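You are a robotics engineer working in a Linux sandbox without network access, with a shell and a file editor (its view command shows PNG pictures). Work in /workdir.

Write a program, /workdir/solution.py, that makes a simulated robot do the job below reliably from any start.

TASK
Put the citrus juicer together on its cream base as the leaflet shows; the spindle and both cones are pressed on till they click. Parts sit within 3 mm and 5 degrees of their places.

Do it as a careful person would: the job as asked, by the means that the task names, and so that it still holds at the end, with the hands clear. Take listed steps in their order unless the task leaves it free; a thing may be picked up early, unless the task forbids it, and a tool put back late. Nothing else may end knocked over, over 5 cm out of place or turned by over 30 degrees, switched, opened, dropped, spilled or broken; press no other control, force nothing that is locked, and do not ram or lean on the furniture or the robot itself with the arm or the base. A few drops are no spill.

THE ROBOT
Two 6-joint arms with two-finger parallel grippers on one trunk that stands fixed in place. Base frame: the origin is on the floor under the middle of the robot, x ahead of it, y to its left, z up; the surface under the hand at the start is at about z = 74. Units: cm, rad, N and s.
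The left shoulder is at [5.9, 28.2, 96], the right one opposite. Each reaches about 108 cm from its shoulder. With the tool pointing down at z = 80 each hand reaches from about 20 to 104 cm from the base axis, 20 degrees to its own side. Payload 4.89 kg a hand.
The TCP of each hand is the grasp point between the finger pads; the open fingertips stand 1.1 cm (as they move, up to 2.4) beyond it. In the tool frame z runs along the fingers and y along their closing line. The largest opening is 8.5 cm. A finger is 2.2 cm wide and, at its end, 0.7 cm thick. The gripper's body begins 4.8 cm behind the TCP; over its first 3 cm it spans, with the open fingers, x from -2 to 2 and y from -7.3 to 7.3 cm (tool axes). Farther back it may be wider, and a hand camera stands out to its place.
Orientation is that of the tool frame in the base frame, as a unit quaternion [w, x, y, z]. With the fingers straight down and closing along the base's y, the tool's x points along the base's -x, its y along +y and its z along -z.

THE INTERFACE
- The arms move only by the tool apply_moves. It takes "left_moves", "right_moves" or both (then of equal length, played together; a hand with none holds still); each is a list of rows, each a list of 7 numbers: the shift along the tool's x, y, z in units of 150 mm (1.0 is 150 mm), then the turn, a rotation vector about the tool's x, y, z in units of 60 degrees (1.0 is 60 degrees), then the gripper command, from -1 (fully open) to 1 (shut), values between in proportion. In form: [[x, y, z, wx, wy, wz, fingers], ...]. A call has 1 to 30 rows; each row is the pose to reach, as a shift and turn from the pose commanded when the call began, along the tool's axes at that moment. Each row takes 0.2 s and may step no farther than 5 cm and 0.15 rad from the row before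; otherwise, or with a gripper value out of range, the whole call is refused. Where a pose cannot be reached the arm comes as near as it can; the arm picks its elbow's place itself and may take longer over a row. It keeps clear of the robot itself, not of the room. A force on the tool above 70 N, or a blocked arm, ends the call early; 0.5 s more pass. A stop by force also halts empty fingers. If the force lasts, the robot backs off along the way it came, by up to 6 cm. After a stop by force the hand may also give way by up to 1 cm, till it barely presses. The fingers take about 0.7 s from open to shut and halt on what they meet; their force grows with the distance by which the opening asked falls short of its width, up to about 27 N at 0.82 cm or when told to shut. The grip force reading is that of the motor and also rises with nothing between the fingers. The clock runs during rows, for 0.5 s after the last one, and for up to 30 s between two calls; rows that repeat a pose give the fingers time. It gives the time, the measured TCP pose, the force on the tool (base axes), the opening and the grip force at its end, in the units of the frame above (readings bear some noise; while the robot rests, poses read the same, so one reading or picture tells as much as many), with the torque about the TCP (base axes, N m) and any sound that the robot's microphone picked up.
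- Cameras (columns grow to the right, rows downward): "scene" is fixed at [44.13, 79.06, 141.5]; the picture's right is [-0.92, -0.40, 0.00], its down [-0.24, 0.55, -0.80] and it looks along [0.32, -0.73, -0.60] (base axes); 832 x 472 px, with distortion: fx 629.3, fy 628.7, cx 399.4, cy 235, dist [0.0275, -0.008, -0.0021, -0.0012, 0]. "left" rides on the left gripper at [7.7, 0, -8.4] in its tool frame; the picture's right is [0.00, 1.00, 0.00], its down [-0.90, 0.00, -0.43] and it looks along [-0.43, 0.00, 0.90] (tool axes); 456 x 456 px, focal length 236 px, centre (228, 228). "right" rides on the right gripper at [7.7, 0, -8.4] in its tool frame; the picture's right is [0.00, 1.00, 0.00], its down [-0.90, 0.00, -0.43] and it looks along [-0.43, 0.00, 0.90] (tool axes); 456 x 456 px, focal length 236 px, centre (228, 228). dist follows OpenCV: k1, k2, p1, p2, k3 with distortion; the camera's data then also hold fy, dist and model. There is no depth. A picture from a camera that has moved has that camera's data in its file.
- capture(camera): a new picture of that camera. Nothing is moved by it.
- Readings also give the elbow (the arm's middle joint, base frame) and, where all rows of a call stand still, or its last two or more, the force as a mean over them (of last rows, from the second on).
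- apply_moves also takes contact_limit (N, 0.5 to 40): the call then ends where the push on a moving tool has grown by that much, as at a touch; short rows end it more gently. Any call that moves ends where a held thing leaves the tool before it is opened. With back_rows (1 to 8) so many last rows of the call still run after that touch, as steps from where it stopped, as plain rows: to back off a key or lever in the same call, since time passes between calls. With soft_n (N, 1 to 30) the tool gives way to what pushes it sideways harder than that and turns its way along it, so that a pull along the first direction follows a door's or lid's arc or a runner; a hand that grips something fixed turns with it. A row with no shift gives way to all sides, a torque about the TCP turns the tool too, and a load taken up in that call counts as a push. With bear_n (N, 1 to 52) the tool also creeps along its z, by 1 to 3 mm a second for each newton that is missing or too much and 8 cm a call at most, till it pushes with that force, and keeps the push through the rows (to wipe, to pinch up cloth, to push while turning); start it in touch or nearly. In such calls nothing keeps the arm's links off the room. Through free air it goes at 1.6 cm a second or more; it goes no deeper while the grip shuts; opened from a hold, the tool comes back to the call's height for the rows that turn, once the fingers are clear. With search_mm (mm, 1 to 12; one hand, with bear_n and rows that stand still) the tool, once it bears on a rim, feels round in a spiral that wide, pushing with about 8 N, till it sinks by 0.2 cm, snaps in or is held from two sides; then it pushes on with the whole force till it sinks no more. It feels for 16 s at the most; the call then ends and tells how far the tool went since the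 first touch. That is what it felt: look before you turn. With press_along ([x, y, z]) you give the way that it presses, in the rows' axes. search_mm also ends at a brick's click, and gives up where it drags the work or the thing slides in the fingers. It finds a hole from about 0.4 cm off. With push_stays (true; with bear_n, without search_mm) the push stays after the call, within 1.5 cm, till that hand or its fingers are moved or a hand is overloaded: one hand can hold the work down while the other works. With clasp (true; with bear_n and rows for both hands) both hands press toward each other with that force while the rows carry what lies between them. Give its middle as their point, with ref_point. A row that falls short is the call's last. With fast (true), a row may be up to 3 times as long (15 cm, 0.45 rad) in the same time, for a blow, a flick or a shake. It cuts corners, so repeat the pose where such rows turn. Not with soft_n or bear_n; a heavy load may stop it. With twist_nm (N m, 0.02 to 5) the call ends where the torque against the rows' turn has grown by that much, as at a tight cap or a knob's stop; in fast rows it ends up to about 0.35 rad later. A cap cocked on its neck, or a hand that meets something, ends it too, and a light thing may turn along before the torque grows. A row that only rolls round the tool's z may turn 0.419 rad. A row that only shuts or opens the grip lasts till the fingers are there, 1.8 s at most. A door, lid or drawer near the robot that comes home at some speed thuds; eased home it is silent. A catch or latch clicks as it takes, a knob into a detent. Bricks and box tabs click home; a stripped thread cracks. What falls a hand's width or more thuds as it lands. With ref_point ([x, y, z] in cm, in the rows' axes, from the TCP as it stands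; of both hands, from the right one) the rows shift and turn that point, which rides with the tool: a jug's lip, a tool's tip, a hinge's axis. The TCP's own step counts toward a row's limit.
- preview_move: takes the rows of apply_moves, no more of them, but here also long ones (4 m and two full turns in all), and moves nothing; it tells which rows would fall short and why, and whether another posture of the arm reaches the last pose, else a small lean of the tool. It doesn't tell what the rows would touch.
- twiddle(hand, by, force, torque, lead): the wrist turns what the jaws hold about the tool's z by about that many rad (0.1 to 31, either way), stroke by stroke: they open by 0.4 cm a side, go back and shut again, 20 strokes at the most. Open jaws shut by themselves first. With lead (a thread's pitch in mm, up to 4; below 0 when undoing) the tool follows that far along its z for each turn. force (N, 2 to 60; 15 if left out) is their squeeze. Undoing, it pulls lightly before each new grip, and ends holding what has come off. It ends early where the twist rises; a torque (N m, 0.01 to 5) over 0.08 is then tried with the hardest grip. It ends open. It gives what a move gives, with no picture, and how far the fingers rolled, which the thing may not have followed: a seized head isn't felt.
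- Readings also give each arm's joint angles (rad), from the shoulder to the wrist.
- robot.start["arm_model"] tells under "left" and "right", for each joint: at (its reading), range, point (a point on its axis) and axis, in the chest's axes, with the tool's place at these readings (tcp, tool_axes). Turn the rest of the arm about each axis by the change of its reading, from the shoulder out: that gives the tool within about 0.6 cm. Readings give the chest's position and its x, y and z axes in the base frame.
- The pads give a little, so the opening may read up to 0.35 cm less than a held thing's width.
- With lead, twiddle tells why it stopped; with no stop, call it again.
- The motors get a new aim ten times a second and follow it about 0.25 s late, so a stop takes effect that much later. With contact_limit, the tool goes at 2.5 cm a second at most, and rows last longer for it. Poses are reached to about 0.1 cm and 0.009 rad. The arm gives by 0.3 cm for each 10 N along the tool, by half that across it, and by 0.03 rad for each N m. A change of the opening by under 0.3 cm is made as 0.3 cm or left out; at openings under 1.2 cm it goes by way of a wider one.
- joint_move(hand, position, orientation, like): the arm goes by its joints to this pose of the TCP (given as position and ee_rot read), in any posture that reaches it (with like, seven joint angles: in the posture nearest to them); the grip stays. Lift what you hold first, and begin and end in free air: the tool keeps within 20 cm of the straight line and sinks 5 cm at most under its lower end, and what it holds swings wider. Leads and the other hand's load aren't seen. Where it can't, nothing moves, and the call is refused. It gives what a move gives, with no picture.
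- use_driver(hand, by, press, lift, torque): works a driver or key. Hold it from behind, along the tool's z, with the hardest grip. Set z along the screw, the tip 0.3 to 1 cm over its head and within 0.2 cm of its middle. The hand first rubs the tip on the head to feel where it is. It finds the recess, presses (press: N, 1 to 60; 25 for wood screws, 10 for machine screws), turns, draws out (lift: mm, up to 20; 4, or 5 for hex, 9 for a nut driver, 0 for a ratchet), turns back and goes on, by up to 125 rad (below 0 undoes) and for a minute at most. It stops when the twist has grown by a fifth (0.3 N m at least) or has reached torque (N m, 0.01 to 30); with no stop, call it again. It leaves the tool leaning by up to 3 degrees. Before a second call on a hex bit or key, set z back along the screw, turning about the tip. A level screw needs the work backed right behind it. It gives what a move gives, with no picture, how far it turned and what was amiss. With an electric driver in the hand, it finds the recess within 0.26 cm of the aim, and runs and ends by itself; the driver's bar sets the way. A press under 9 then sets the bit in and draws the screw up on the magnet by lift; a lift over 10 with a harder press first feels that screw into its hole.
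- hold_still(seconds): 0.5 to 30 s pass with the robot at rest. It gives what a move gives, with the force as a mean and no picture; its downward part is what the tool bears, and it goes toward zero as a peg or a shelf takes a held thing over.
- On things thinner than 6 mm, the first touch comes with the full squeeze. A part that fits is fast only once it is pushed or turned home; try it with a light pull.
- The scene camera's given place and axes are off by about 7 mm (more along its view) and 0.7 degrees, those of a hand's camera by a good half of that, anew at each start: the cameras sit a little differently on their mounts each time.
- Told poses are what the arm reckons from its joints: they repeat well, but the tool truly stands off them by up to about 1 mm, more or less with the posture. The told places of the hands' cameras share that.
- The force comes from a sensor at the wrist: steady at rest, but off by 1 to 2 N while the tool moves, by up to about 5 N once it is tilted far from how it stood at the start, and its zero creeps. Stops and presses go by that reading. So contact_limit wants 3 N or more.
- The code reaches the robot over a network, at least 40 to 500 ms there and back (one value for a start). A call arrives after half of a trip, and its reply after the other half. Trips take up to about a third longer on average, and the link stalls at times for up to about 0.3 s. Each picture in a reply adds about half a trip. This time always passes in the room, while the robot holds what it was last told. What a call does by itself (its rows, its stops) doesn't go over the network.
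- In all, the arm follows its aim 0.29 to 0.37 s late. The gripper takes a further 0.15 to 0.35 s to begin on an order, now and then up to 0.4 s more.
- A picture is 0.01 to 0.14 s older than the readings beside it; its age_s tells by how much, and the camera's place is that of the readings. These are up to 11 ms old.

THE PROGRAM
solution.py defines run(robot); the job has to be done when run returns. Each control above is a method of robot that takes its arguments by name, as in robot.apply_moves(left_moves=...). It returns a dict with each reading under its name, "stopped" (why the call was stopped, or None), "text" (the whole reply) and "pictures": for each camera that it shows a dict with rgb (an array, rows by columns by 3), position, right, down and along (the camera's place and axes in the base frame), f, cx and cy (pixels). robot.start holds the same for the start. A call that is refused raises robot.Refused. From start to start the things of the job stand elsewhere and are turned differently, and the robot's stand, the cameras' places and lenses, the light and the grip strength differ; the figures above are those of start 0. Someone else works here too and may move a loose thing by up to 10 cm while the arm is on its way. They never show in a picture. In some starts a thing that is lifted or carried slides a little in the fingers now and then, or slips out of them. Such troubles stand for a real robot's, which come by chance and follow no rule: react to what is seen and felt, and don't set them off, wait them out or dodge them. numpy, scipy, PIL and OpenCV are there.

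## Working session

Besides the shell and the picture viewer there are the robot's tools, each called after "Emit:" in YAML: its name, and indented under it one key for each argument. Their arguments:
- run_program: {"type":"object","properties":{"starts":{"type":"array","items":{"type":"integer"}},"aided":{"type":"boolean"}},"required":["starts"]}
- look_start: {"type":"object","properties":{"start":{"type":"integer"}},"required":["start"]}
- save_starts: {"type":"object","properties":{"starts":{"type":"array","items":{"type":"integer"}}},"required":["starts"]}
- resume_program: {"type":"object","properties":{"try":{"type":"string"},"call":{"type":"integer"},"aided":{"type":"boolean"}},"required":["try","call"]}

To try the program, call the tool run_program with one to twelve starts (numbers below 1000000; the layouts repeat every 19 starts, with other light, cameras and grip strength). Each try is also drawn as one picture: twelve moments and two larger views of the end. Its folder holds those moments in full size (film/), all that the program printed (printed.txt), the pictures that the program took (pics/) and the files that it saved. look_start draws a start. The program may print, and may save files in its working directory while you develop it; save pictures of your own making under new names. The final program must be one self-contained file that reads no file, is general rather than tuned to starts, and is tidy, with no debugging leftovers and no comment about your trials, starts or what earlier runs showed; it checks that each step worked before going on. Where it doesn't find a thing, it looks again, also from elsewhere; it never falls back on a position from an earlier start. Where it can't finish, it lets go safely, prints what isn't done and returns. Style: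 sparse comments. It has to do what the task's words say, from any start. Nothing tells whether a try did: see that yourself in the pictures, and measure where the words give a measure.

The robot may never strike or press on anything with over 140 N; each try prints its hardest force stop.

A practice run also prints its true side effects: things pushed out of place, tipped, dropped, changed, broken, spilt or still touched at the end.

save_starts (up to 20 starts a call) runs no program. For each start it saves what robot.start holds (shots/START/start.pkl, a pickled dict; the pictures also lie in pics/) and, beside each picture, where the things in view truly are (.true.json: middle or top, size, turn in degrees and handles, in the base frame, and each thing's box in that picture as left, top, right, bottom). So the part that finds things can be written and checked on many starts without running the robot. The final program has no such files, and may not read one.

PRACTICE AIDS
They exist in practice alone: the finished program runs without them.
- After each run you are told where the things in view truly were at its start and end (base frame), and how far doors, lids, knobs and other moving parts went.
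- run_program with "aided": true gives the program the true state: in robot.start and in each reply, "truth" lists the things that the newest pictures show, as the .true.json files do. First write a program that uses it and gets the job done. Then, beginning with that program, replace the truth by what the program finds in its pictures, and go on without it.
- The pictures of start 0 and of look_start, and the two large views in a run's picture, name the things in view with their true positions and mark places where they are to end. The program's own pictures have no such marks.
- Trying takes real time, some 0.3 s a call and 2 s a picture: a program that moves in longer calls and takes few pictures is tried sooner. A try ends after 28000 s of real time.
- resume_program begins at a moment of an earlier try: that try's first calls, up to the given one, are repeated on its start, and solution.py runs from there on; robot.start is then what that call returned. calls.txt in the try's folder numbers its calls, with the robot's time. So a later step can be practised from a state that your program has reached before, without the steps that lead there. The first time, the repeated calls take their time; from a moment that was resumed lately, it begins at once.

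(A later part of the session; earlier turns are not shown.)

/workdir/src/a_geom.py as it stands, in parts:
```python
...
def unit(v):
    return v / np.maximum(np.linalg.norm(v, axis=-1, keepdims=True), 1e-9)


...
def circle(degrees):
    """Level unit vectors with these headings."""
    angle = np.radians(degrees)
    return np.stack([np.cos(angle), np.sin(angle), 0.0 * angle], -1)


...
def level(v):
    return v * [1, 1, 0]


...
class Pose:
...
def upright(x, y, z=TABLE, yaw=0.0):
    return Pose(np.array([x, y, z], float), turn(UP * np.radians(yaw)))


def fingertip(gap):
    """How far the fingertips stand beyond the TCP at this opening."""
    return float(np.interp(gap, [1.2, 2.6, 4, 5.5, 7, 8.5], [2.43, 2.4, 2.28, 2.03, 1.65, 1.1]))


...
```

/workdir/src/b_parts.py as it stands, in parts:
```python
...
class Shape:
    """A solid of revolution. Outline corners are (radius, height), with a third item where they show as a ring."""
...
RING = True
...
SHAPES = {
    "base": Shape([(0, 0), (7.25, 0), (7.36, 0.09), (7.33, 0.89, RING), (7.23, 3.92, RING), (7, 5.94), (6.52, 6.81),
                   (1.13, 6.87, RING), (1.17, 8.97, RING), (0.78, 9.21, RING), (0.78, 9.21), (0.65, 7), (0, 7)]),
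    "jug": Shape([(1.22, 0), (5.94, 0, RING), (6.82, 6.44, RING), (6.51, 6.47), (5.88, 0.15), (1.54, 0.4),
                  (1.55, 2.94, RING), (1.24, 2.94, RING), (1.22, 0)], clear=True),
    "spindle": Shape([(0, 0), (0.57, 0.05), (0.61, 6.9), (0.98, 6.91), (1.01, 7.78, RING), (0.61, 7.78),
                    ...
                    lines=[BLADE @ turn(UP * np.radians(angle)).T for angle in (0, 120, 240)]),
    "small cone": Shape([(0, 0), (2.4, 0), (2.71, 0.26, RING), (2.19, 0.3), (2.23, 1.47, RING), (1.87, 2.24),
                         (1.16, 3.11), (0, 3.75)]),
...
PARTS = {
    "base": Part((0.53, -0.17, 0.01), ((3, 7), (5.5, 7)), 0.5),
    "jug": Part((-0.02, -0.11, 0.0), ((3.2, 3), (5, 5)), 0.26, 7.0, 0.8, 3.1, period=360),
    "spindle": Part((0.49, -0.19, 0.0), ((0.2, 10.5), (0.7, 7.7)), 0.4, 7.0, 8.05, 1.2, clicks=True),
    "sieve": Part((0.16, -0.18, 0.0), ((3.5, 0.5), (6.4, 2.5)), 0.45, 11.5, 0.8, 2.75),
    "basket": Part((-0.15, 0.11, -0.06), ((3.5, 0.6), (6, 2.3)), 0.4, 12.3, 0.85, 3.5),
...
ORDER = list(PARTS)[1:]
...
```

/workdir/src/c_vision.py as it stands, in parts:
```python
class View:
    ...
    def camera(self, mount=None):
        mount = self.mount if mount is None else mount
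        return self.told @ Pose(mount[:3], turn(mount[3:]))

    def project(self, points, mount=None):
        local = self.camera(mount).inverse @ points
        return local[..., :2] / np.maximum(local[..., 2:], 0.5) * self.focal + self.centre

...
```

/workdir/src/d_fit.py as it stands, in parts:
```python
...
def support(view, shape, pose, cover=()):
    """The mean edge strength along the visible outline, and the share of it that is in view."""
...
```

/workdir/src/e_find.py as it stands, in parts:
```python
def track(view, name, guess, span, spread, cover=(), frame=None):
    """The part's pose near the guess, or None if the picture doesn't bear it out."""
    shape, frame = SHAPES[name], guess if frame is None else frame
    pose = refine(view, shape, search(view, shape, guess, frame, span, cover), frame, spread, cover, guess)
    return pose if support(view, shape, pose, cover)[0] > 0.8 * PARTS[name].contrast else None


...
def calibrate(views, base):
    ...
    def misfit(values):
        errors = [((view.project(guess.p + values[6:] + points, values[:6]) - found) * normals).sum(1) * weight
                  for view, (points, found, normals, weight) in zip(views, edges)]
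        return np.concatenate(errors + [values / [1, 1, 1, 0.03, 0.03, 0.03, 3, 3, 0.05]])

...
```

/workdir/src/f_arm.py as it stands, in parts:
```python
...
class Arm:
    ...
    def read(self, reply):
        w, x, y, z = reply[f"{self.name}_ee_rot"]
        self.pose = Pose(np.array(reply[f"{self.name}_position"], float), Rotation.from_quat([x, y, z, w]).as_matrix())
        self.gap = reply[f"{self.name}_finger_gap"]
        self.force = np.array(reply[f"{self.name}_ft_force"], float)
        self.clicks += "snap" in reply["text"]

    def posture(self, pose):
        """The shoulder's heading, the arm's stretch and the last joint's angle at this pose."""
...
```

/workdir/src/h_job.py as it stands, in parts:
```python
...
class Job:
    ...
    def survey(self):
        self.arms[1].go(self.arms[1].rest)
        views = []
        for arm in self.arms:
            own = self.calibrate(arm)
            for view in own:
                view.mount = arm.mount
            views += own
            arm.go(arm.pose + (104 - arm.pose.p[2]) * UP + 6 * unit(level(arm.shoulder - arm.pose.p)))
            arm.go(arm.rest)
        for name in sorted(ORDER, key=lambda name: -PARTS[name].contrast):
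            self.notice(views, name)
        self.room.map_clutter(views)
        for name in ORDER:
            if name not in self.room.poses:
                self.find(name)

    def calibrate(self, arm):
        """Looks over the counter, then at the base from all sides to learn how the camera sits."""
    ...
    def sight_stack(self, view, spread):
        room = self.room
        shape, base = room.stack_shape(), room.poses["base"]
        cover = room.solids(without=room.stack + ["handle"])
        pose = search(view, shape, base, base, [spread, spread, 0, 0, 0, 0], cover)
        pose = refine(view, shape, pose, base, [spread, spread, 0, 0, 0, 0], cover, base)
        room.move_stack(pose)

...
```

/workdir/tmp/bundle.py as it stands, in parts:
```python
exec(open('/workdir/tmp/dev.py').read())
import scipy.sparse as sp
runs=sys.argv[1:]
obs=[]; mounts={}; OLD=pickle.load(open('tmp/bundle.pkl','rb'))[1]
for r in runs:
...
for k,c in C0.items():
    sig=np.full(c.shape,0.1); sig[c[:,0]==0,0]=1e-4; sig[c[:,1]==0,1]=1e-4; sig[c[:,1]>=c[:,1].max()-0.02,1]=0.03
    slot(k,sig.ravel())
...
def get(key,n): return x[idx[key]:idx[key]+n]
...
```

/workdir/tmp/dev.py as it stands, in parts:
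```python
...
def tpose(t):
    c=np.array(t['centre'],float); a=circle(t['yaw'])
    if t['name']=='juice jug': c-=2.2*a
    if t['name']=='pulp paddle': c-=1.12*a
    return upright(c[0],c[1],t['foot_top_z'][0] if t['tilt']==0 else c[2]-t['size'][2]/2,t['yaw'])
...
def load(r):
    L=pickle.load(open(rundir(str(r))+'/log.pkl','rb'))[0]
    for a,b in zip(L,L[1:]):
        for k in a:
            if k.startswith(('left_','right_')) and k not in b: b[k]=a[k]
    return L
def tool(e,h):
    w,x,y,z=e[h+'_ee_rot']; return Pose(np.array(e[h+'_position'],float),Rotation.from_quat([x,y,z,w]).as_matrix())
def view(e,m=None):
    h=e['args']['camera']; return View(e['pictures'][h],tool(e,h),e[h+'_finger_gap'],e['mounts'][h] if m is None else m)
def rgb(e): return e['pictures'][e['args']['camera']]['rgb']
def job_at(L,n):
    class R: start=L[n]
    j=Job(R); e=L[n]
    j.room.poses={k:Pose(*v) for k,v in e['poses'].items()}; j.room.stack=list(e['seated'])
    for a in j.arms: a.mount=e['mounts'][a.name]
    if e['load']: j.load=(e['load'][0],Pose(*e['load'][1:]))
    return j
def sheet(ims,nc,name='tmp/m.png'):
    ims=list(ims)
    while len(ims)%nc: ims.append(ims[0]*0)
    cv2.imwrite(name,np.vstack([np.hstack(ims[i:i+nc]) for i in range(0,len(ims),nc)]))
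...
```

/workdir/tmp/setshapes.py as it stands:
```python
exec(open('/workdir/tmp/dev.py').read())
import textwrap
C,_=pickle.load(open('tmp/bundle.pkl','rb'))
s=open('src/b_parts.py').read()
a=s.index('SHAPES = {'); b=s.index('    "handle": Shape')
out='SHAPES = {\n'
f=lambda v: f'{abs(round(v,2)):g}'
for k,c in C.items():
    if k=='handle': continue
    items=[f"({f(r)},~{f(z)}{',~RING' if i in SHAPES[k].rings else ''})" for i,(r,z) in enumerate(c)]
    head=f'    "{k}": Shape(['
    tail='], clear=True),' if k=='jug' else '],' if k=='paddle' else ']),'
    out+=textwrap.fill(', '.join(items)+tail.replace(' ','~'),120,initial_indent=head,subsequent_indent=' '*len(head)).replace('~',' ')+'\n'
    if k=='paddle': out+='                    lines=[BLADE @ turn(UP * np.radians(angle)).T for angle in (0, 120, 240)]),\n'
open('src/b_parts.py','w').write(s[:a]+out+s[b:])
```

View /workdir/tmp/m.png

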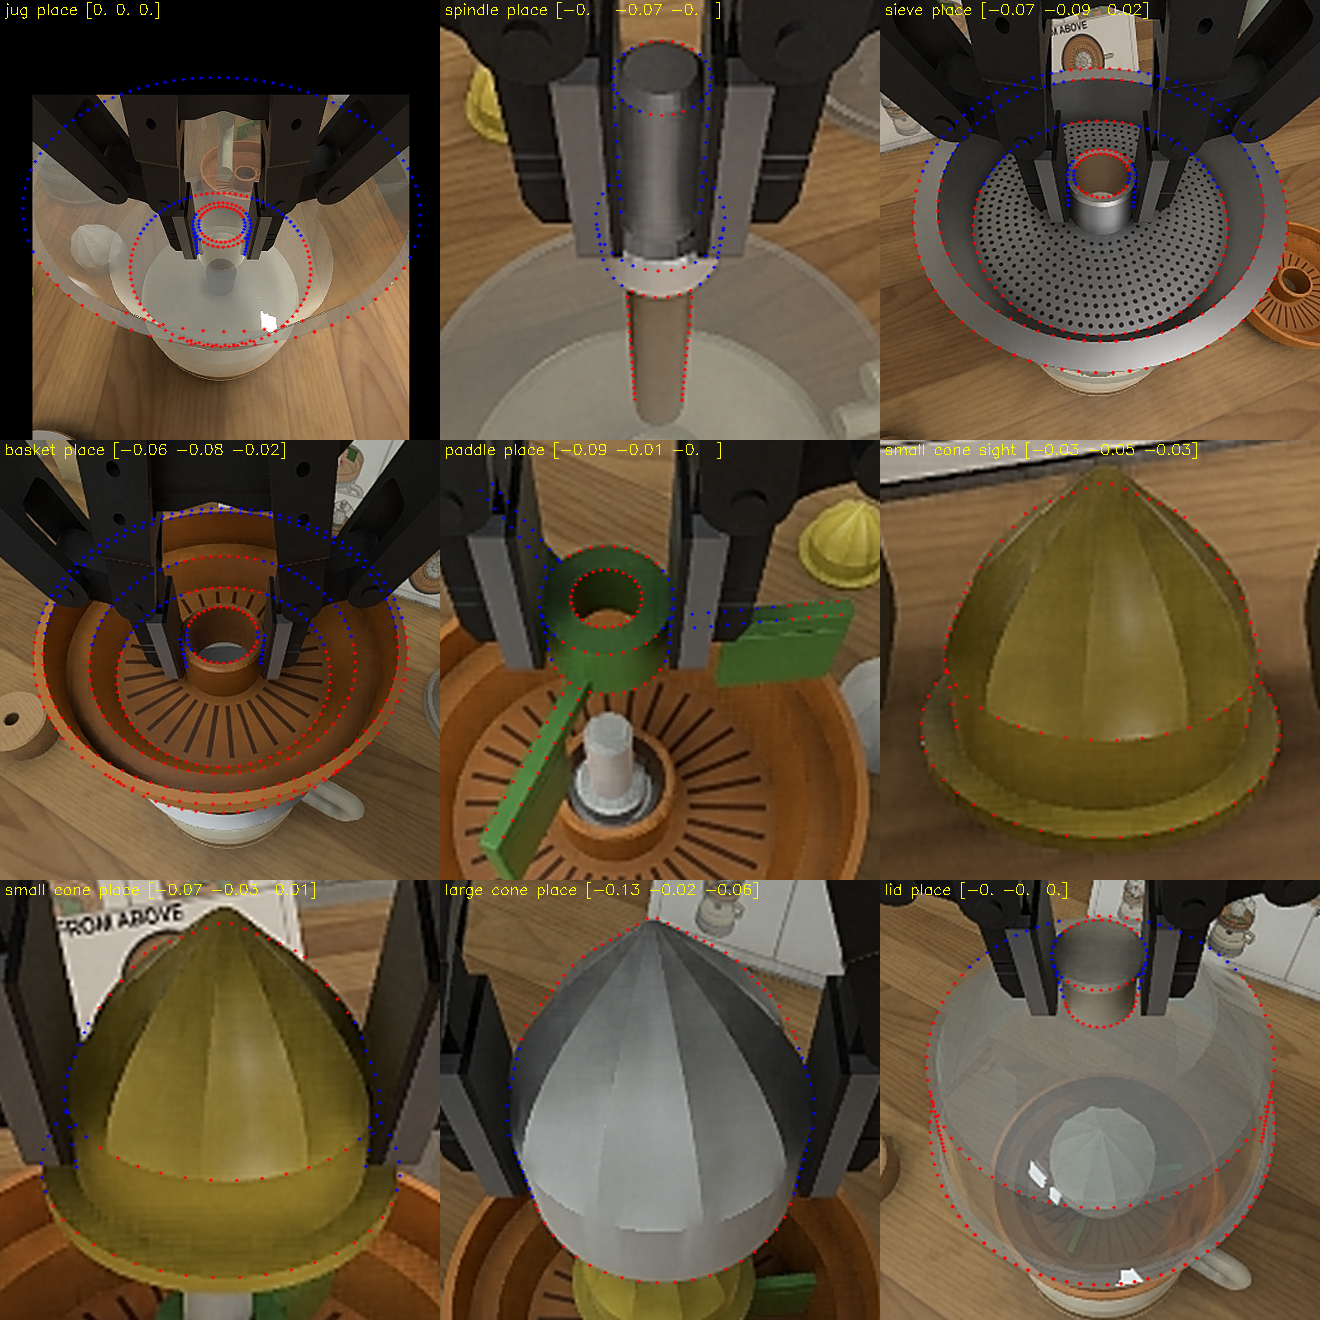

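```bash
cd /workdir; python3 - <<'E'
import re
s=open('src/b_parts.py').read()
def put(k,body):
    global s
    s=re.sub(r'    "%s": Shape\(\[.*?\]\),\n'%k,'    "%s": Shape([%s]),\n'%(k,body),s,count=1,flags=re.S)
put('base','(0, 0), (7.36, 0), (7.23, 3.92, RING), (7, 5.94), (6.52, 6.81), (1.13, 6.87, RING), (1.17, 8.97, RING), (0.78, 9.21, RING), (0.65, 9), (0.65, 7), (0, 7)')
put('spindle','(0, 0), (0.6, 0, RING), (0.61, 6.9), (0.98, 6.91), (1.01, 7.78, RING), (0.61, 7.78), (0.61, 10.72, RING), (0, 10.9)')
put('small cone','(0, 0), (2.71, 0), (2.71, 0.3, RING), (2.21, 0.3, RING), (2.23, 1.47, RING), (1.87, 2.24), (1.16, 3.11), (0, 3.75)')
open('src/b_parts.py','w').write(s)
E
sed -i "s/sig=np.full(c.shape,0.1)/sig=np.full(c.shape,0.03)/" tmp/bundle.py
python3 tmp/bundle.py 0 1 3 9 12 14 18 | sed -n 7,17p; python3 tmp/setshapes.py
cat > tmp/t3.py <<'E'
# offline: recalibrate as the program does, then errors of close sights
exec(open('/workdir/tmp/dev.py').read())
M=pickle.load(open('tmp/bundle.pkl','rb'))[1]
E={}
for r in sys.argv[1:]:
    L=load(r); mo={}; ba={}
    for h in('left','right'):
        C=[e for e in L if e['call']=='capture' and 'calibrate' in e['stack'] and e['args']['camera']==h][-9:]
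        V=[view(e,np.zeros(6)) for e in C]; B=tpose(C[0]['T']['base'])
        m,b=calibrate(V[4:]+[max(V[:4],key=lambda v:support(v,SHAPES['base'],B)[1])],B); mo[h]=m; ba[h]=b.p-B.p
        d=m-M.get((r,h),m); print(r,h,np.r_[d[:3],np.degrees(d[3:])],b.p-B.p)
    for i,e in enumerate(L):
        if e['call']!='capture' or not e['part']: continue
        st=e['stack'][1]; nm=e['part']; h=e['args']['camera']; v=view(e,mo[h]); T={k:tpose(t) for k,t in e['T'].items()}
        if e['T'][nm]['tilt']>3: continue
        J=job_at(L,i)
        if st=='place':
            P=T[nm]; G=v.tool@J.load[1]; pads=v.tool@upright(0,0,fingertip(v.gap)-0.8)
            Q=track(v,nm,Pose(P.p,G.R),[0.5,0,1.0,0,0.1,0],[0.15,0.05,0.5,0.005,0.02,0.03*(nm=='paddle')],frame=pads)
            if Q is None: print('lost',r,nm); continue
            d=Q.p-P.p; E.setdefault((nm,'held'),[]).append(np.r_[level(d)@v.tool.R[:,:2],d[2],Q.tilt-e['T'][nm]['tilt']])
            if SHAPES[nm].radius<5:
                J.room.poses[nm]=Q
                for k in J.room.stack: J.room.poses[k]=Pose(np.r_[T[k].p[:2],74+PARTS[k].seat],J.room.poses[k].R)
                J.sight_stack(v,0.3); d2=J.room.poses['base'].p-T['base'].p
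                E.setdefault((nm,'held-stack'),[]).append(np.r_[level(d-d2)@v.tool.R[:,:2],0,0])
        if st=='install':
            for k in J.room.stack: J.room.poses[k]=Pose(np.r_[T[k].p[:2],74+PARTS[k].seat],J.room.poses[k].R)
            J.sight_stack(v,1); d2=J.room.poses['base'].p-T['base'].p
            E.setdefault((nm,'stack'),[]).append(np.r_[level(d2-ba[h])@v.tool.R[:,:2],0,0])
for k,a in sorted(E.items(),key=lambda x:(x[0][1],ORDER.index(x[0][0]))): a=np.array(a); print(k,len(a),'mean',a.mean(0),'sd',a.std(0))
E
python3 tmp/t3.py 0 1 3 9 12 14 18
```

```text
5 {'jug': 0.26, 'base': 0.17, 'large': 0.19, 'sieve': 0.16, 'baske': 0.17, 'lid': 0.21, 'spind': 0.22, 'block': 0.17, 'paddl': 0.32, 'small': 0.22} [-0. -0. -0.]
base (0.00, -0.00), (7.30, -0.00), (7.23, 3.92, RING), (7.00, 5.95), (6.52, 6.81), (1.13, 6.88, RING), (1.17, 8.98, RING), (0.78, 9.21, RING), (0.72, 9.07)*, (0.65, 7.00), (0.00, 7.00)
jug (1.22, 0.00), (5.93, 0.00, RING), (6.82, 6.44, RING), (6.51, 6.46), (5.88, 0.14), (1.54, 0.40), (1.55, 2.94, RING), (1.24, 2.94, RING), (1.22, -0.00)
spindle (0.00, 0.00), (0.58, 0.00, RING), (0.61, 6.90), (0.98, 6.91), (1.01, 7.78, RING), (0.61, 7.78), (0.61, 10.73, RING), (0.00, 10.90)
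sieve (1.10, 0.00), (5.76, -0.00), (6.10, 2.28), (6.92, 2.21), (6.93, 2.25, RING), (6.09, 2.26, RING), (5.56, 0.36, RING), (1.42, 0.50), (1.29, 2.47), (1.06, 2.46, RING), (1.10, 0.00)
basket (1.50, 0.00), (5.10, 0.00), (5.70, 1.65), (6.89, 1.41), (6.90, 3.36, RING), (6.58, 3.36, RING), (6.50, 2.30), (5.63, 1.77, RING), (5.00, 0.37, RING), (1.73, 0.60), (1.72, 2.80), (1.46, 2.47, RING), (1.50, 0.00)
paddle (0.65, 1.80), (1.20, 1.80), (1.21, 3.20, RING), (0.64, 3.20, RING), (0.65, 1.80)
small cone (0.00, -0.00), (2.70, -0.00), (2.71, 0.30, RING), (2.19, 0.28, RING), (2.22, 1.50, RING), (1.88, 2.25), (1.18, 3.12), (0.00, 3.76)
large cone (0.00, -0.00), (2.92, -0.00), (2.92, 2.06), (2.41, 3.27), (1.63, 4.25), (0.00, 5.67)
lid (6.30, 0.00), (6.30, 0.80), (7.37, 0.99), (7.37, 1.02, RING), (6.81, 1.40), (5.89, 5.90, RING), (3.46, 8.07), (1.08, 7.89, RING), (1.30, 9.82, RING), (0.00, 10.00)
block (0.00, -0.00), (3.49, -0.00), (3.49, 3.17, RING), (0.73, 3.27, RING), (0.75, 0.60), (0.00, 0.60)Traceback (most recent call last):
  File "/workdir/tmp/t3.py", line 10, in <module>
    m,b=calibrate(V[4:]+[max(V[:4],key=lambda v:support(v,SHAPES['base'],B)[1])],B); mo[h]=m; ba[h]=b.p-B.p
    ^^^
TypeError: cannot unpack non-iterable NoneType object
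```

```bash
cd /workdir; cat > tmp/t4.py <<'E'
exec(open('/workdir/tmp/dev.py').read())
M=pickle.load(open('tmp/bundle.pkl','rb'))[1]
for r in sys.argv[1:]:
    L=load(r)
    for h in('left','right'):
        C=[e for e in L if e['call']=='capture' and 'calibrate' in e['stack'] and e['args']['camera']==h]; n=len(C); C=C[-9:]
        V=[view(e,np.zeros(6)) for e in C]; B=tpose(C[0]['T']['base']); V=V[4:]+[max(V[:4],key=lambda v:support(v,SHAPES['base'],B)[1])]
        res=calibrate(V,B); d=V[0].mount-M[r,h]
        s=np.array([support(v,SHAPES['base'],res[1] if res else B)[0] for v in V])
        for v in V: v.mount=M[r,h]
        print(r,h,n,np.r_[d[:3],np.degrees(d[3:])],res and res[1].p-B.p,s,np.array([support(v,SHAPES['base'],B)[0] for v in V]))
E
python3 tmp/t4.py 0 1 3 9 12 14 18
```

```text
0 left 9 [  8.75  15.19   3.48 101.11   4.34 -94.55] None [0.   0.   0.   0.   0.   0.03] [0.7  0.76 0.7  0.68 0.67 0.73]
0 right 9 [   0.96    4.26    2.59  -45.7   119.62 -314.65] None [0.04 0.05 0.03 0.02 0.05 0.09] [0.74 0.75 0.71 0.71 0.74 0.72]
1 left 9 [   8.91   12.03    2.22  105.79   36.88 -134.43] None [0.   0.08 0.04 0.08 0.18 0.03] [0.67 0.71 0.7  0.69 0.71 0.72]
1 right 9 [  -3.81    1.46   16.64  -49.35   52.68 -141.12] None [0.04 0.08 0.08 0.01 0.06 0.06] [0.72 0.77 0.72 0.69 0.7  0.7 ]
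3 left 9 [   6.47    6.46    8.31   64.65   -3.53 -113.27] None [0.02 0.07 0.12 0.04 0.09 0.12] [0.77 0.8  0.77 0.74 0.75 0.76]
3 right 9 [  -8.78    3.36   18.88  -52.37   76.66 -110.06] None [0.05 0.06 0.04 0.01 0.1  0.07] [0.74 0.71 0.74 0.75 0.72 0.74]
9 left 9 [  1.22   6.06   6.28  44.46  -3.41 -74.61] None [0.06 0.04 0.08 0.05 0.11 0.06] [0.73 0.71 0.71 0.6  0.66 0.77]
9 right 9 [  -3.05    9.3     0.47  -21.04   48.17 -127.02] None [0.09 0.02 0.04 0.06 0.06 0.07] [0.65 0.65 0.68 0.56 0.57 0.68]
12 left 9 [  0.09 116.69  91.47  35.16 139.37 -77.56] None [0.08 0.08 0.03 0.07 0.1  0.22] [0.71 0.77 0.7  0.64 0.66 0.7 ]
12 right 9 [     0.16     -0.29 -26682.39    -88.14     -0.39    341.62] None [0.14 0.15 0.24 0.   0.19 0.18] [0.69 0.74 0.72 0.69 0.7  0.69]
14 left 9 [   -0.05    -0.05 -5529.76  -160.04     0.13  -341.95] None [0.06 0.16 0.01 0.02 0.12 0.  ] [0.75 0.78 0.72 0.71 0.74 0.77]
14 right 9 [    0.47     0.05 -3492.06    -1.09   -70.56   167.8 ] None [0. 0. 0. 0. 0. 0.] [0.75 0.73 0.67 0.65 0.7  0.76]
18 left 9 [  -2.5     3.56    6.29  -23.41   12.53 -236.58] None [0.05 0.03 0.01 0.04 0.11 0.09] [0.64 0.63 0.62 0.61 0.69 0.69]
18 right 9 [  -2.94    4.29   -4.99   13.39  176.92 -339.1 ] None [0.12 0.15 0.15 0.07 0.11 0.05] [0.59 0.7  0.57 0.54 0.69 0.68]
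```

```bash
cd /workdir; python3 - <<'E'
s=open('src/e_find.py').read()
s=s.replace("view.project(guess.p + values[6:] + points, values[:6])","view.project(guess @ points + values[6:], values[:6])")
open('src/e_find.py','w').write(s)
E
python3 tmp/t3.py 0 1 3 9 12 14 18
```

```text
0 left [-0.02  0.06 -0.01  0.14  0.07 -0.05] [0.03 0.06 0.11]
0 right [ 0.03  0.03  0.01  0.08 -0.1   0.11] [-0.07 -0.03 -0.07]
1 left [-0.02  0.05 -0.02  0.1   0.03  0.02] [-0.02 -0.05  0.13]
1 right [ 0.    0.01 -0.02  0.04 -0.01 -0.12] [ 0.11 -0.01 -0.05]
3 left [-0.01  0.03 -0.01  0.09  0.01  0.09] [ 0.04  0.04 -0.01]
3 right [ 0.03  0.03 -0.01  0.09 -0.05 -0.06] [-0.05  0.05 -0.01]
9 left [ 0.    0.05 -0.05  0.11 -0.   -0.03] [-0.11  0.06  0.04]
9 right [ 0.07 -0.01 -0.04 -0.06 -0.13 -0.12] [-0.14 -0.09  0.11]
12 left [ 0.   -0.03  0.03 -0.02  0.01 -0.06] [0.04 0.09 0.01]
12 right [ 0.02  0.09 -0.02  0.16 -0.04 -0.04] [-0.06  0.01  0.06]
14 left [-0.01  0.04 -0.01  0.07  0.03  0.03] [-0.05 -0.04 -0.04]
14 right [ 0.01  0.06 -0.02  0.13 -0.01  0.01] [-0.1  -0.05 -0.03]
18 left [-0.03  0.03 -0.01  0.08  0.05  0.02] [ 0.12 -0.08  0.01]
18 right [-0.    0.02  0.01  0.08 -0.02  0.09] [0.14 0.07 0.04]
('jug', 'held') 7 mean [-0.1  -0.   -0.03  0.9 ] sd [0.14 0.02 0.16 0.82]
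('spindle', 'held') 7 mean [-0.03  0.02  0.01 -0.14] sd [0.1  0.05 0.06 0.47]
('sieve', 'held') 7 mean [-0.02  0.01  0.05  0.25] sd [0.06 0.06 0.04 0.08]
('basket', 'held') 7 mean [ 0.   -0.03  0.04  0.03] sd [0.07 0.04 0.05 0.41]
('paddle', 'held') 7 mean [-0.02  0.02  0.04  0.22] sd [0.06 0.04 0.06 0.53]
('small cone', 'held') 6 mean [ 0.03 -0.02  0.03  0.3 ] sd [0.07 0.05 0.07 0.15]
('large cone', 'held') 3 mean [ 0.02  0.03 -0.02  0.23] sd [0.05 0.05 0.03 0.17]
('lid', 'held') 3 mean [-0.02 -0.02  0.05  0.38] sd [0.1  0.04 0.04 0.14]
('spindle', 'held-stack') 7 mean [-0.01  0.01  0.    0.  ] sd [0.06 0.04 0.   0.  ]
('paddle', 'held-stack') 7 mean [-0.05 -0.    0.    0.  ] sd [0.03 0.04 0.   0.  ]
('small cone', 'held-stack') 6 mean [0.03 0.01 0.   0.  ] sd [0.03 0.02 0.   0.  ]
('large cone', 'held-stack') 3 mean [0.   0.02 0.   0.  ] sd [0.03 0.04 0.   0.  ]
('jug', 'stack') 8 mean [-0.01 -0.    0.    0.  ] sd [0.02 0.01 0.   0.  ]
('spindle', 'stack') 7 mean [-0.03  0.    0.    0.  ] sd [0.03 0.03 0.   0.  ]
('sieve', 'stack') 7 mean [-0.02 -0.01  0.    0.  ] sd [0.03 0.02 0.   0.  ]
('basket', 'stack') 7 mean [-0.02  0.02  0.    0.  ] sd [0.02 0.02 0.   0.  ]
('paddle', 'stack') 8 mean [-0.  0.  0.  0.] sd [0.04 0.02 0.   0.  ]
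('small cone', 'stack') 7 mean [-0.02  0.    0.    0.  ] sd [0.04 0.02 0.   0.  ]
('large cone', 'stack') 6 mean [-0.01 -0.    0.    0.  ] sd [0.02 0.03 0.   0.  ]
('lid', 'stack') 3 mean [-0.02 -0.01  0.    0.  ] sd [0.05 0.03 0.   0.  ]
```

```bash
cd /workdir; cat > tmp/t5.py <<'E'
exec(open('/workdir/tmp/dev.py').read())
for r,n in(('1',307),('1',308),('9',233),('9',234)):
    L=load(r); e=L[n]; J=job_at(L,n); a=J.arms[0]; P=a.pose; pan,st,tw=a.posture(P)
    W=P.p-24.2*P.R[:,2]; across=circle(pan+90); link=unit(np.cross(P.R[:,2],across)); w2=W-10*link; w1=w2+12.7*across; el=np.array(e['left_elbow'])
    B=J.room.poses['base'].p; apex=np.r_[B[:2],94.0]
    def seg(a,b):
        t=np.clip((apex-a)@(b-a)/((b-a)@(b-a)),0,1); return round(t,2),round(np.linalg.norm(a+t*(b-a)-apex),2)
    print(r,n,'pan',pan,st,tw,np.degrees(e['left_joint angles']),'\n W',W,'w2',w2,'w1',w1,'el',el,np.linalg.norm(el-w1),'apex',apex,'W-w2',seg(W,w2),'w2-w1',seg(w2,w1),'w1-el',seg(w1,el),'tool',seg(W,P.p), (apex-w1)@across,(apex-w1)@circle(pan))
E
python3 tmp/t5.py; python3 - <<'E'
import cv2,glob,numpy as np
a=cv2.imread('/workdir/runs/010_start9/film.png'); print(a.shape); print(sorted(glob.glob('/workdir/runs/010_start9/film/*')))
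E
```

```text
1 307 pan -20.75339305575806 75.59044267260862 141.30366446016563 [ 20.8   66.     0.    44.29 118.89  83.59 141.41] 
 W [ 81.04  -0.92 101.33] w2 [71.79  2.58 99.82] w1 [76.29 14.45 99.82] el [ 41.99  27.61 113.3 ] 39.134392794012236 apex [76.22 11.54 94.  ] W-w2 (np.float64(0.99), np.float64(11.56)) w2-w1 (np.float64(0.78), np.float64(5.9)) w1-el (np.float64(0.0), np.float64(6.51)) tool (np.float64(0.2), np.float64(14.48)) -2.7550033634124675 0.9595198562869527
1 308 pan -20.70715820972945 75.51483882201681 141.2808828277413 [ 20.8   65.72   0.    44.69 119.4   83.59 141.41] 
 W [ 80.99  -0.83 101.37] w2 [71.76  2.66 99.81] w1 [76.25 14.54 99.81] el [ 42.02  27.61 113.48] 39.104815680338604 apex [76.22 11.54 94.  ] W-w2 (np.float64(0.99), np.float64(11.51)) w2-w1 (np.float64(0.78), np.float64(5.9)) w1-el (np.float64(0.0), np.float64(6.54)) tool (np.float64(0.2), np.float64(14.41)) -2.8166961753473934 1.0316699808992236
9 233 pan -7.493991014788403 78.17587281237883 -10.294609538128967 [  7.62  75.8    0.    32.89 139.11  83.82 -10.31] 
 W [90.25 17.25 99.07] w2 [81.72 18.37 93.99] w1 [83.37 30.96 93.99] el [ 46.81  35.89 106.39] 38.92001898100095 apex [80.28  9.64 94.  ] W-w2 (np.float64(1.0), np.float64(8.85)) w2-w1 (np.float64(0.0), np.float64(8.85)) w1-el (np.float64(0.01), np.float64(21.54)) tool (np.float64(0.03), np.float64(13.5)) -21.54318434940655 -0.2819869604703653
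9 234 pan -7.506960554869178 78.13391397282294 -10.317411390086694 [  7.62  75.57   0.    33.17 139.8   84.11 -10.2 ] 
 W [90.17 17.24 99.15] w2 [81.67 18.36 94.01] w1 [83.33 30.95 94.01] el [ 46.7   35.91 106.51] 39.01972058953193 apex [80.28  9.64 94.  ] W-w2 (np.float64(1.0), np.float64(8.83)) w2-w1 (np.float64(0.0), np.float64(8.83)) w1-el (np.float64(0.0), np.float64(21.53)) tool (np.float64(0.03), np.float64(13.47)) -21.52555747307678 -0.2353444577733899
(1000, 1280, 3)
['/workdir/runs/010_start9/film/00_0s.png', '/workdir/runs/010_start9/film/01_22s.png', '/workdir/runs/010_start9/film/02_40s.png', '/workdir/runs/010_start9/film/03_66s.png', '/workdir/runs/010_start9/film/04_102s.png', '/workdir/runs/010_start9/film/05_124s.png', '/workdir/runs/010_start9/film/06_149s.png', '/workdir/runs/010_start9/film/07_180s.png', '/workdir/runs/010_start9/film/08_214s.png', '/workdir/runs/010_start9/film/09_270s.png', '/workdir/runs/010_start9/film/10_316s.png', '/workdir/runs/010_start9/film/11_364s.png']
```

View /workdir/runs/010_start9/film.png

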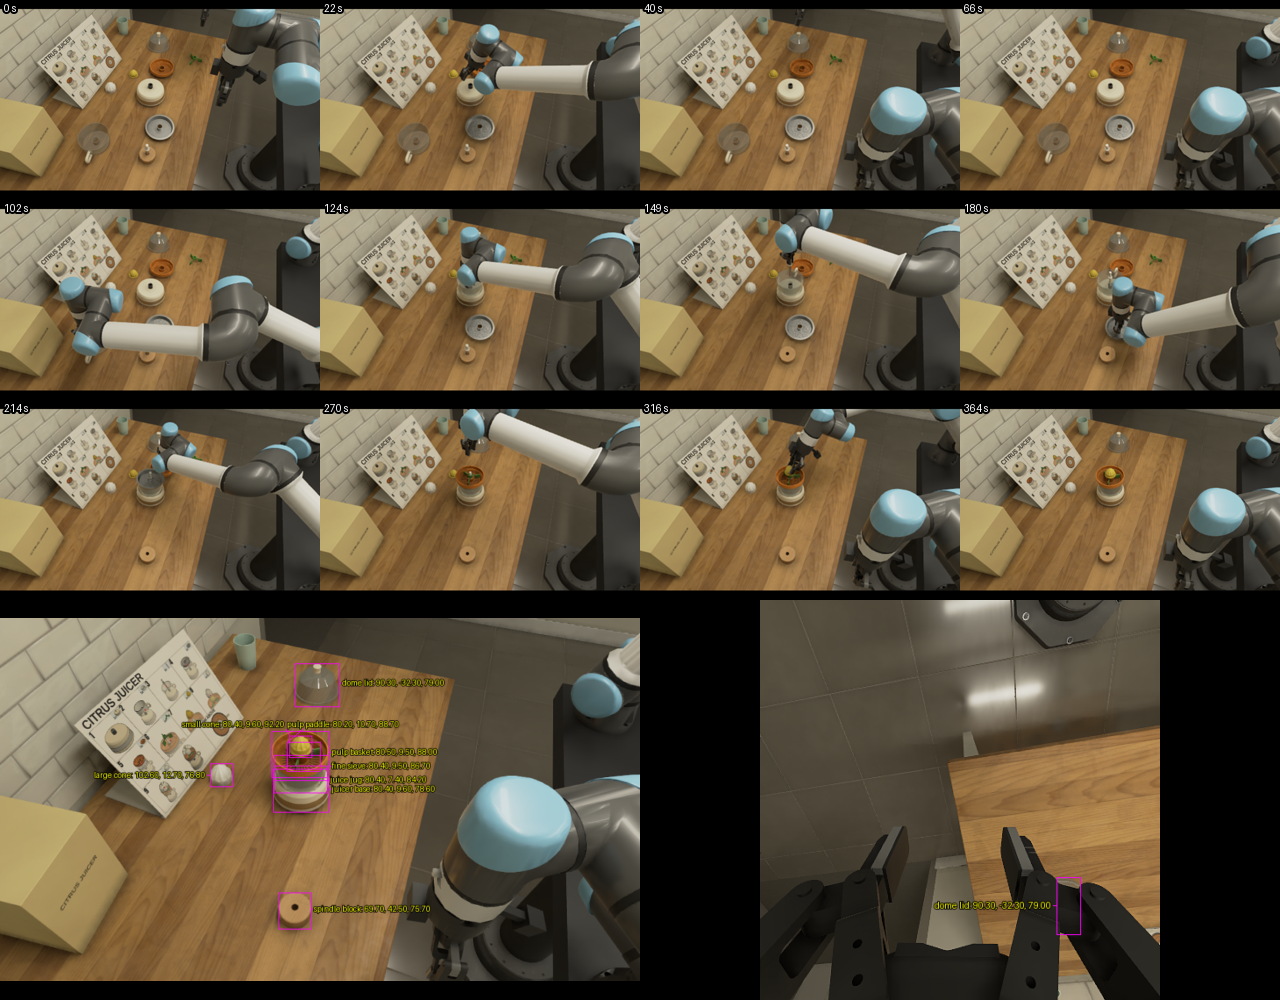

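```bash
cd /workdir; cat > tmp/t6.py <<'E'
exec(open('/workdir/tmp/dev.py').read())
L=load(1); ims=[]
for n in(293,295,303,305):
    e=L[n]; v=view(e); t=e['T']['large cone']; print(t)
    u=v.project(np.array(t['centre'])); s=440/(9*236/np.linalg.norm(v.camera().p-t['centre']))
    ims.append(cv2.warpAffine(np.ascontiguousarray(rgb(e)[...,::-1]),np.array([[-s,0,220+s*u[0]],[0,-s,220+s*u[1]]]),(440,440),flags=cv2.INTER_CUBIC))
sheet(ims[:1]+ims[2:],3)
E
python3 tmp/t6.py | head -1
```

```text
{'name': 'large cone', 'centre': [83.8, -4.3, 76.2], 'size': [5.6, 5.6, 5.6], 'yaw': 10.0, 'tilt': 132, 'foot_top_z': [71.5, 81.0]}
```

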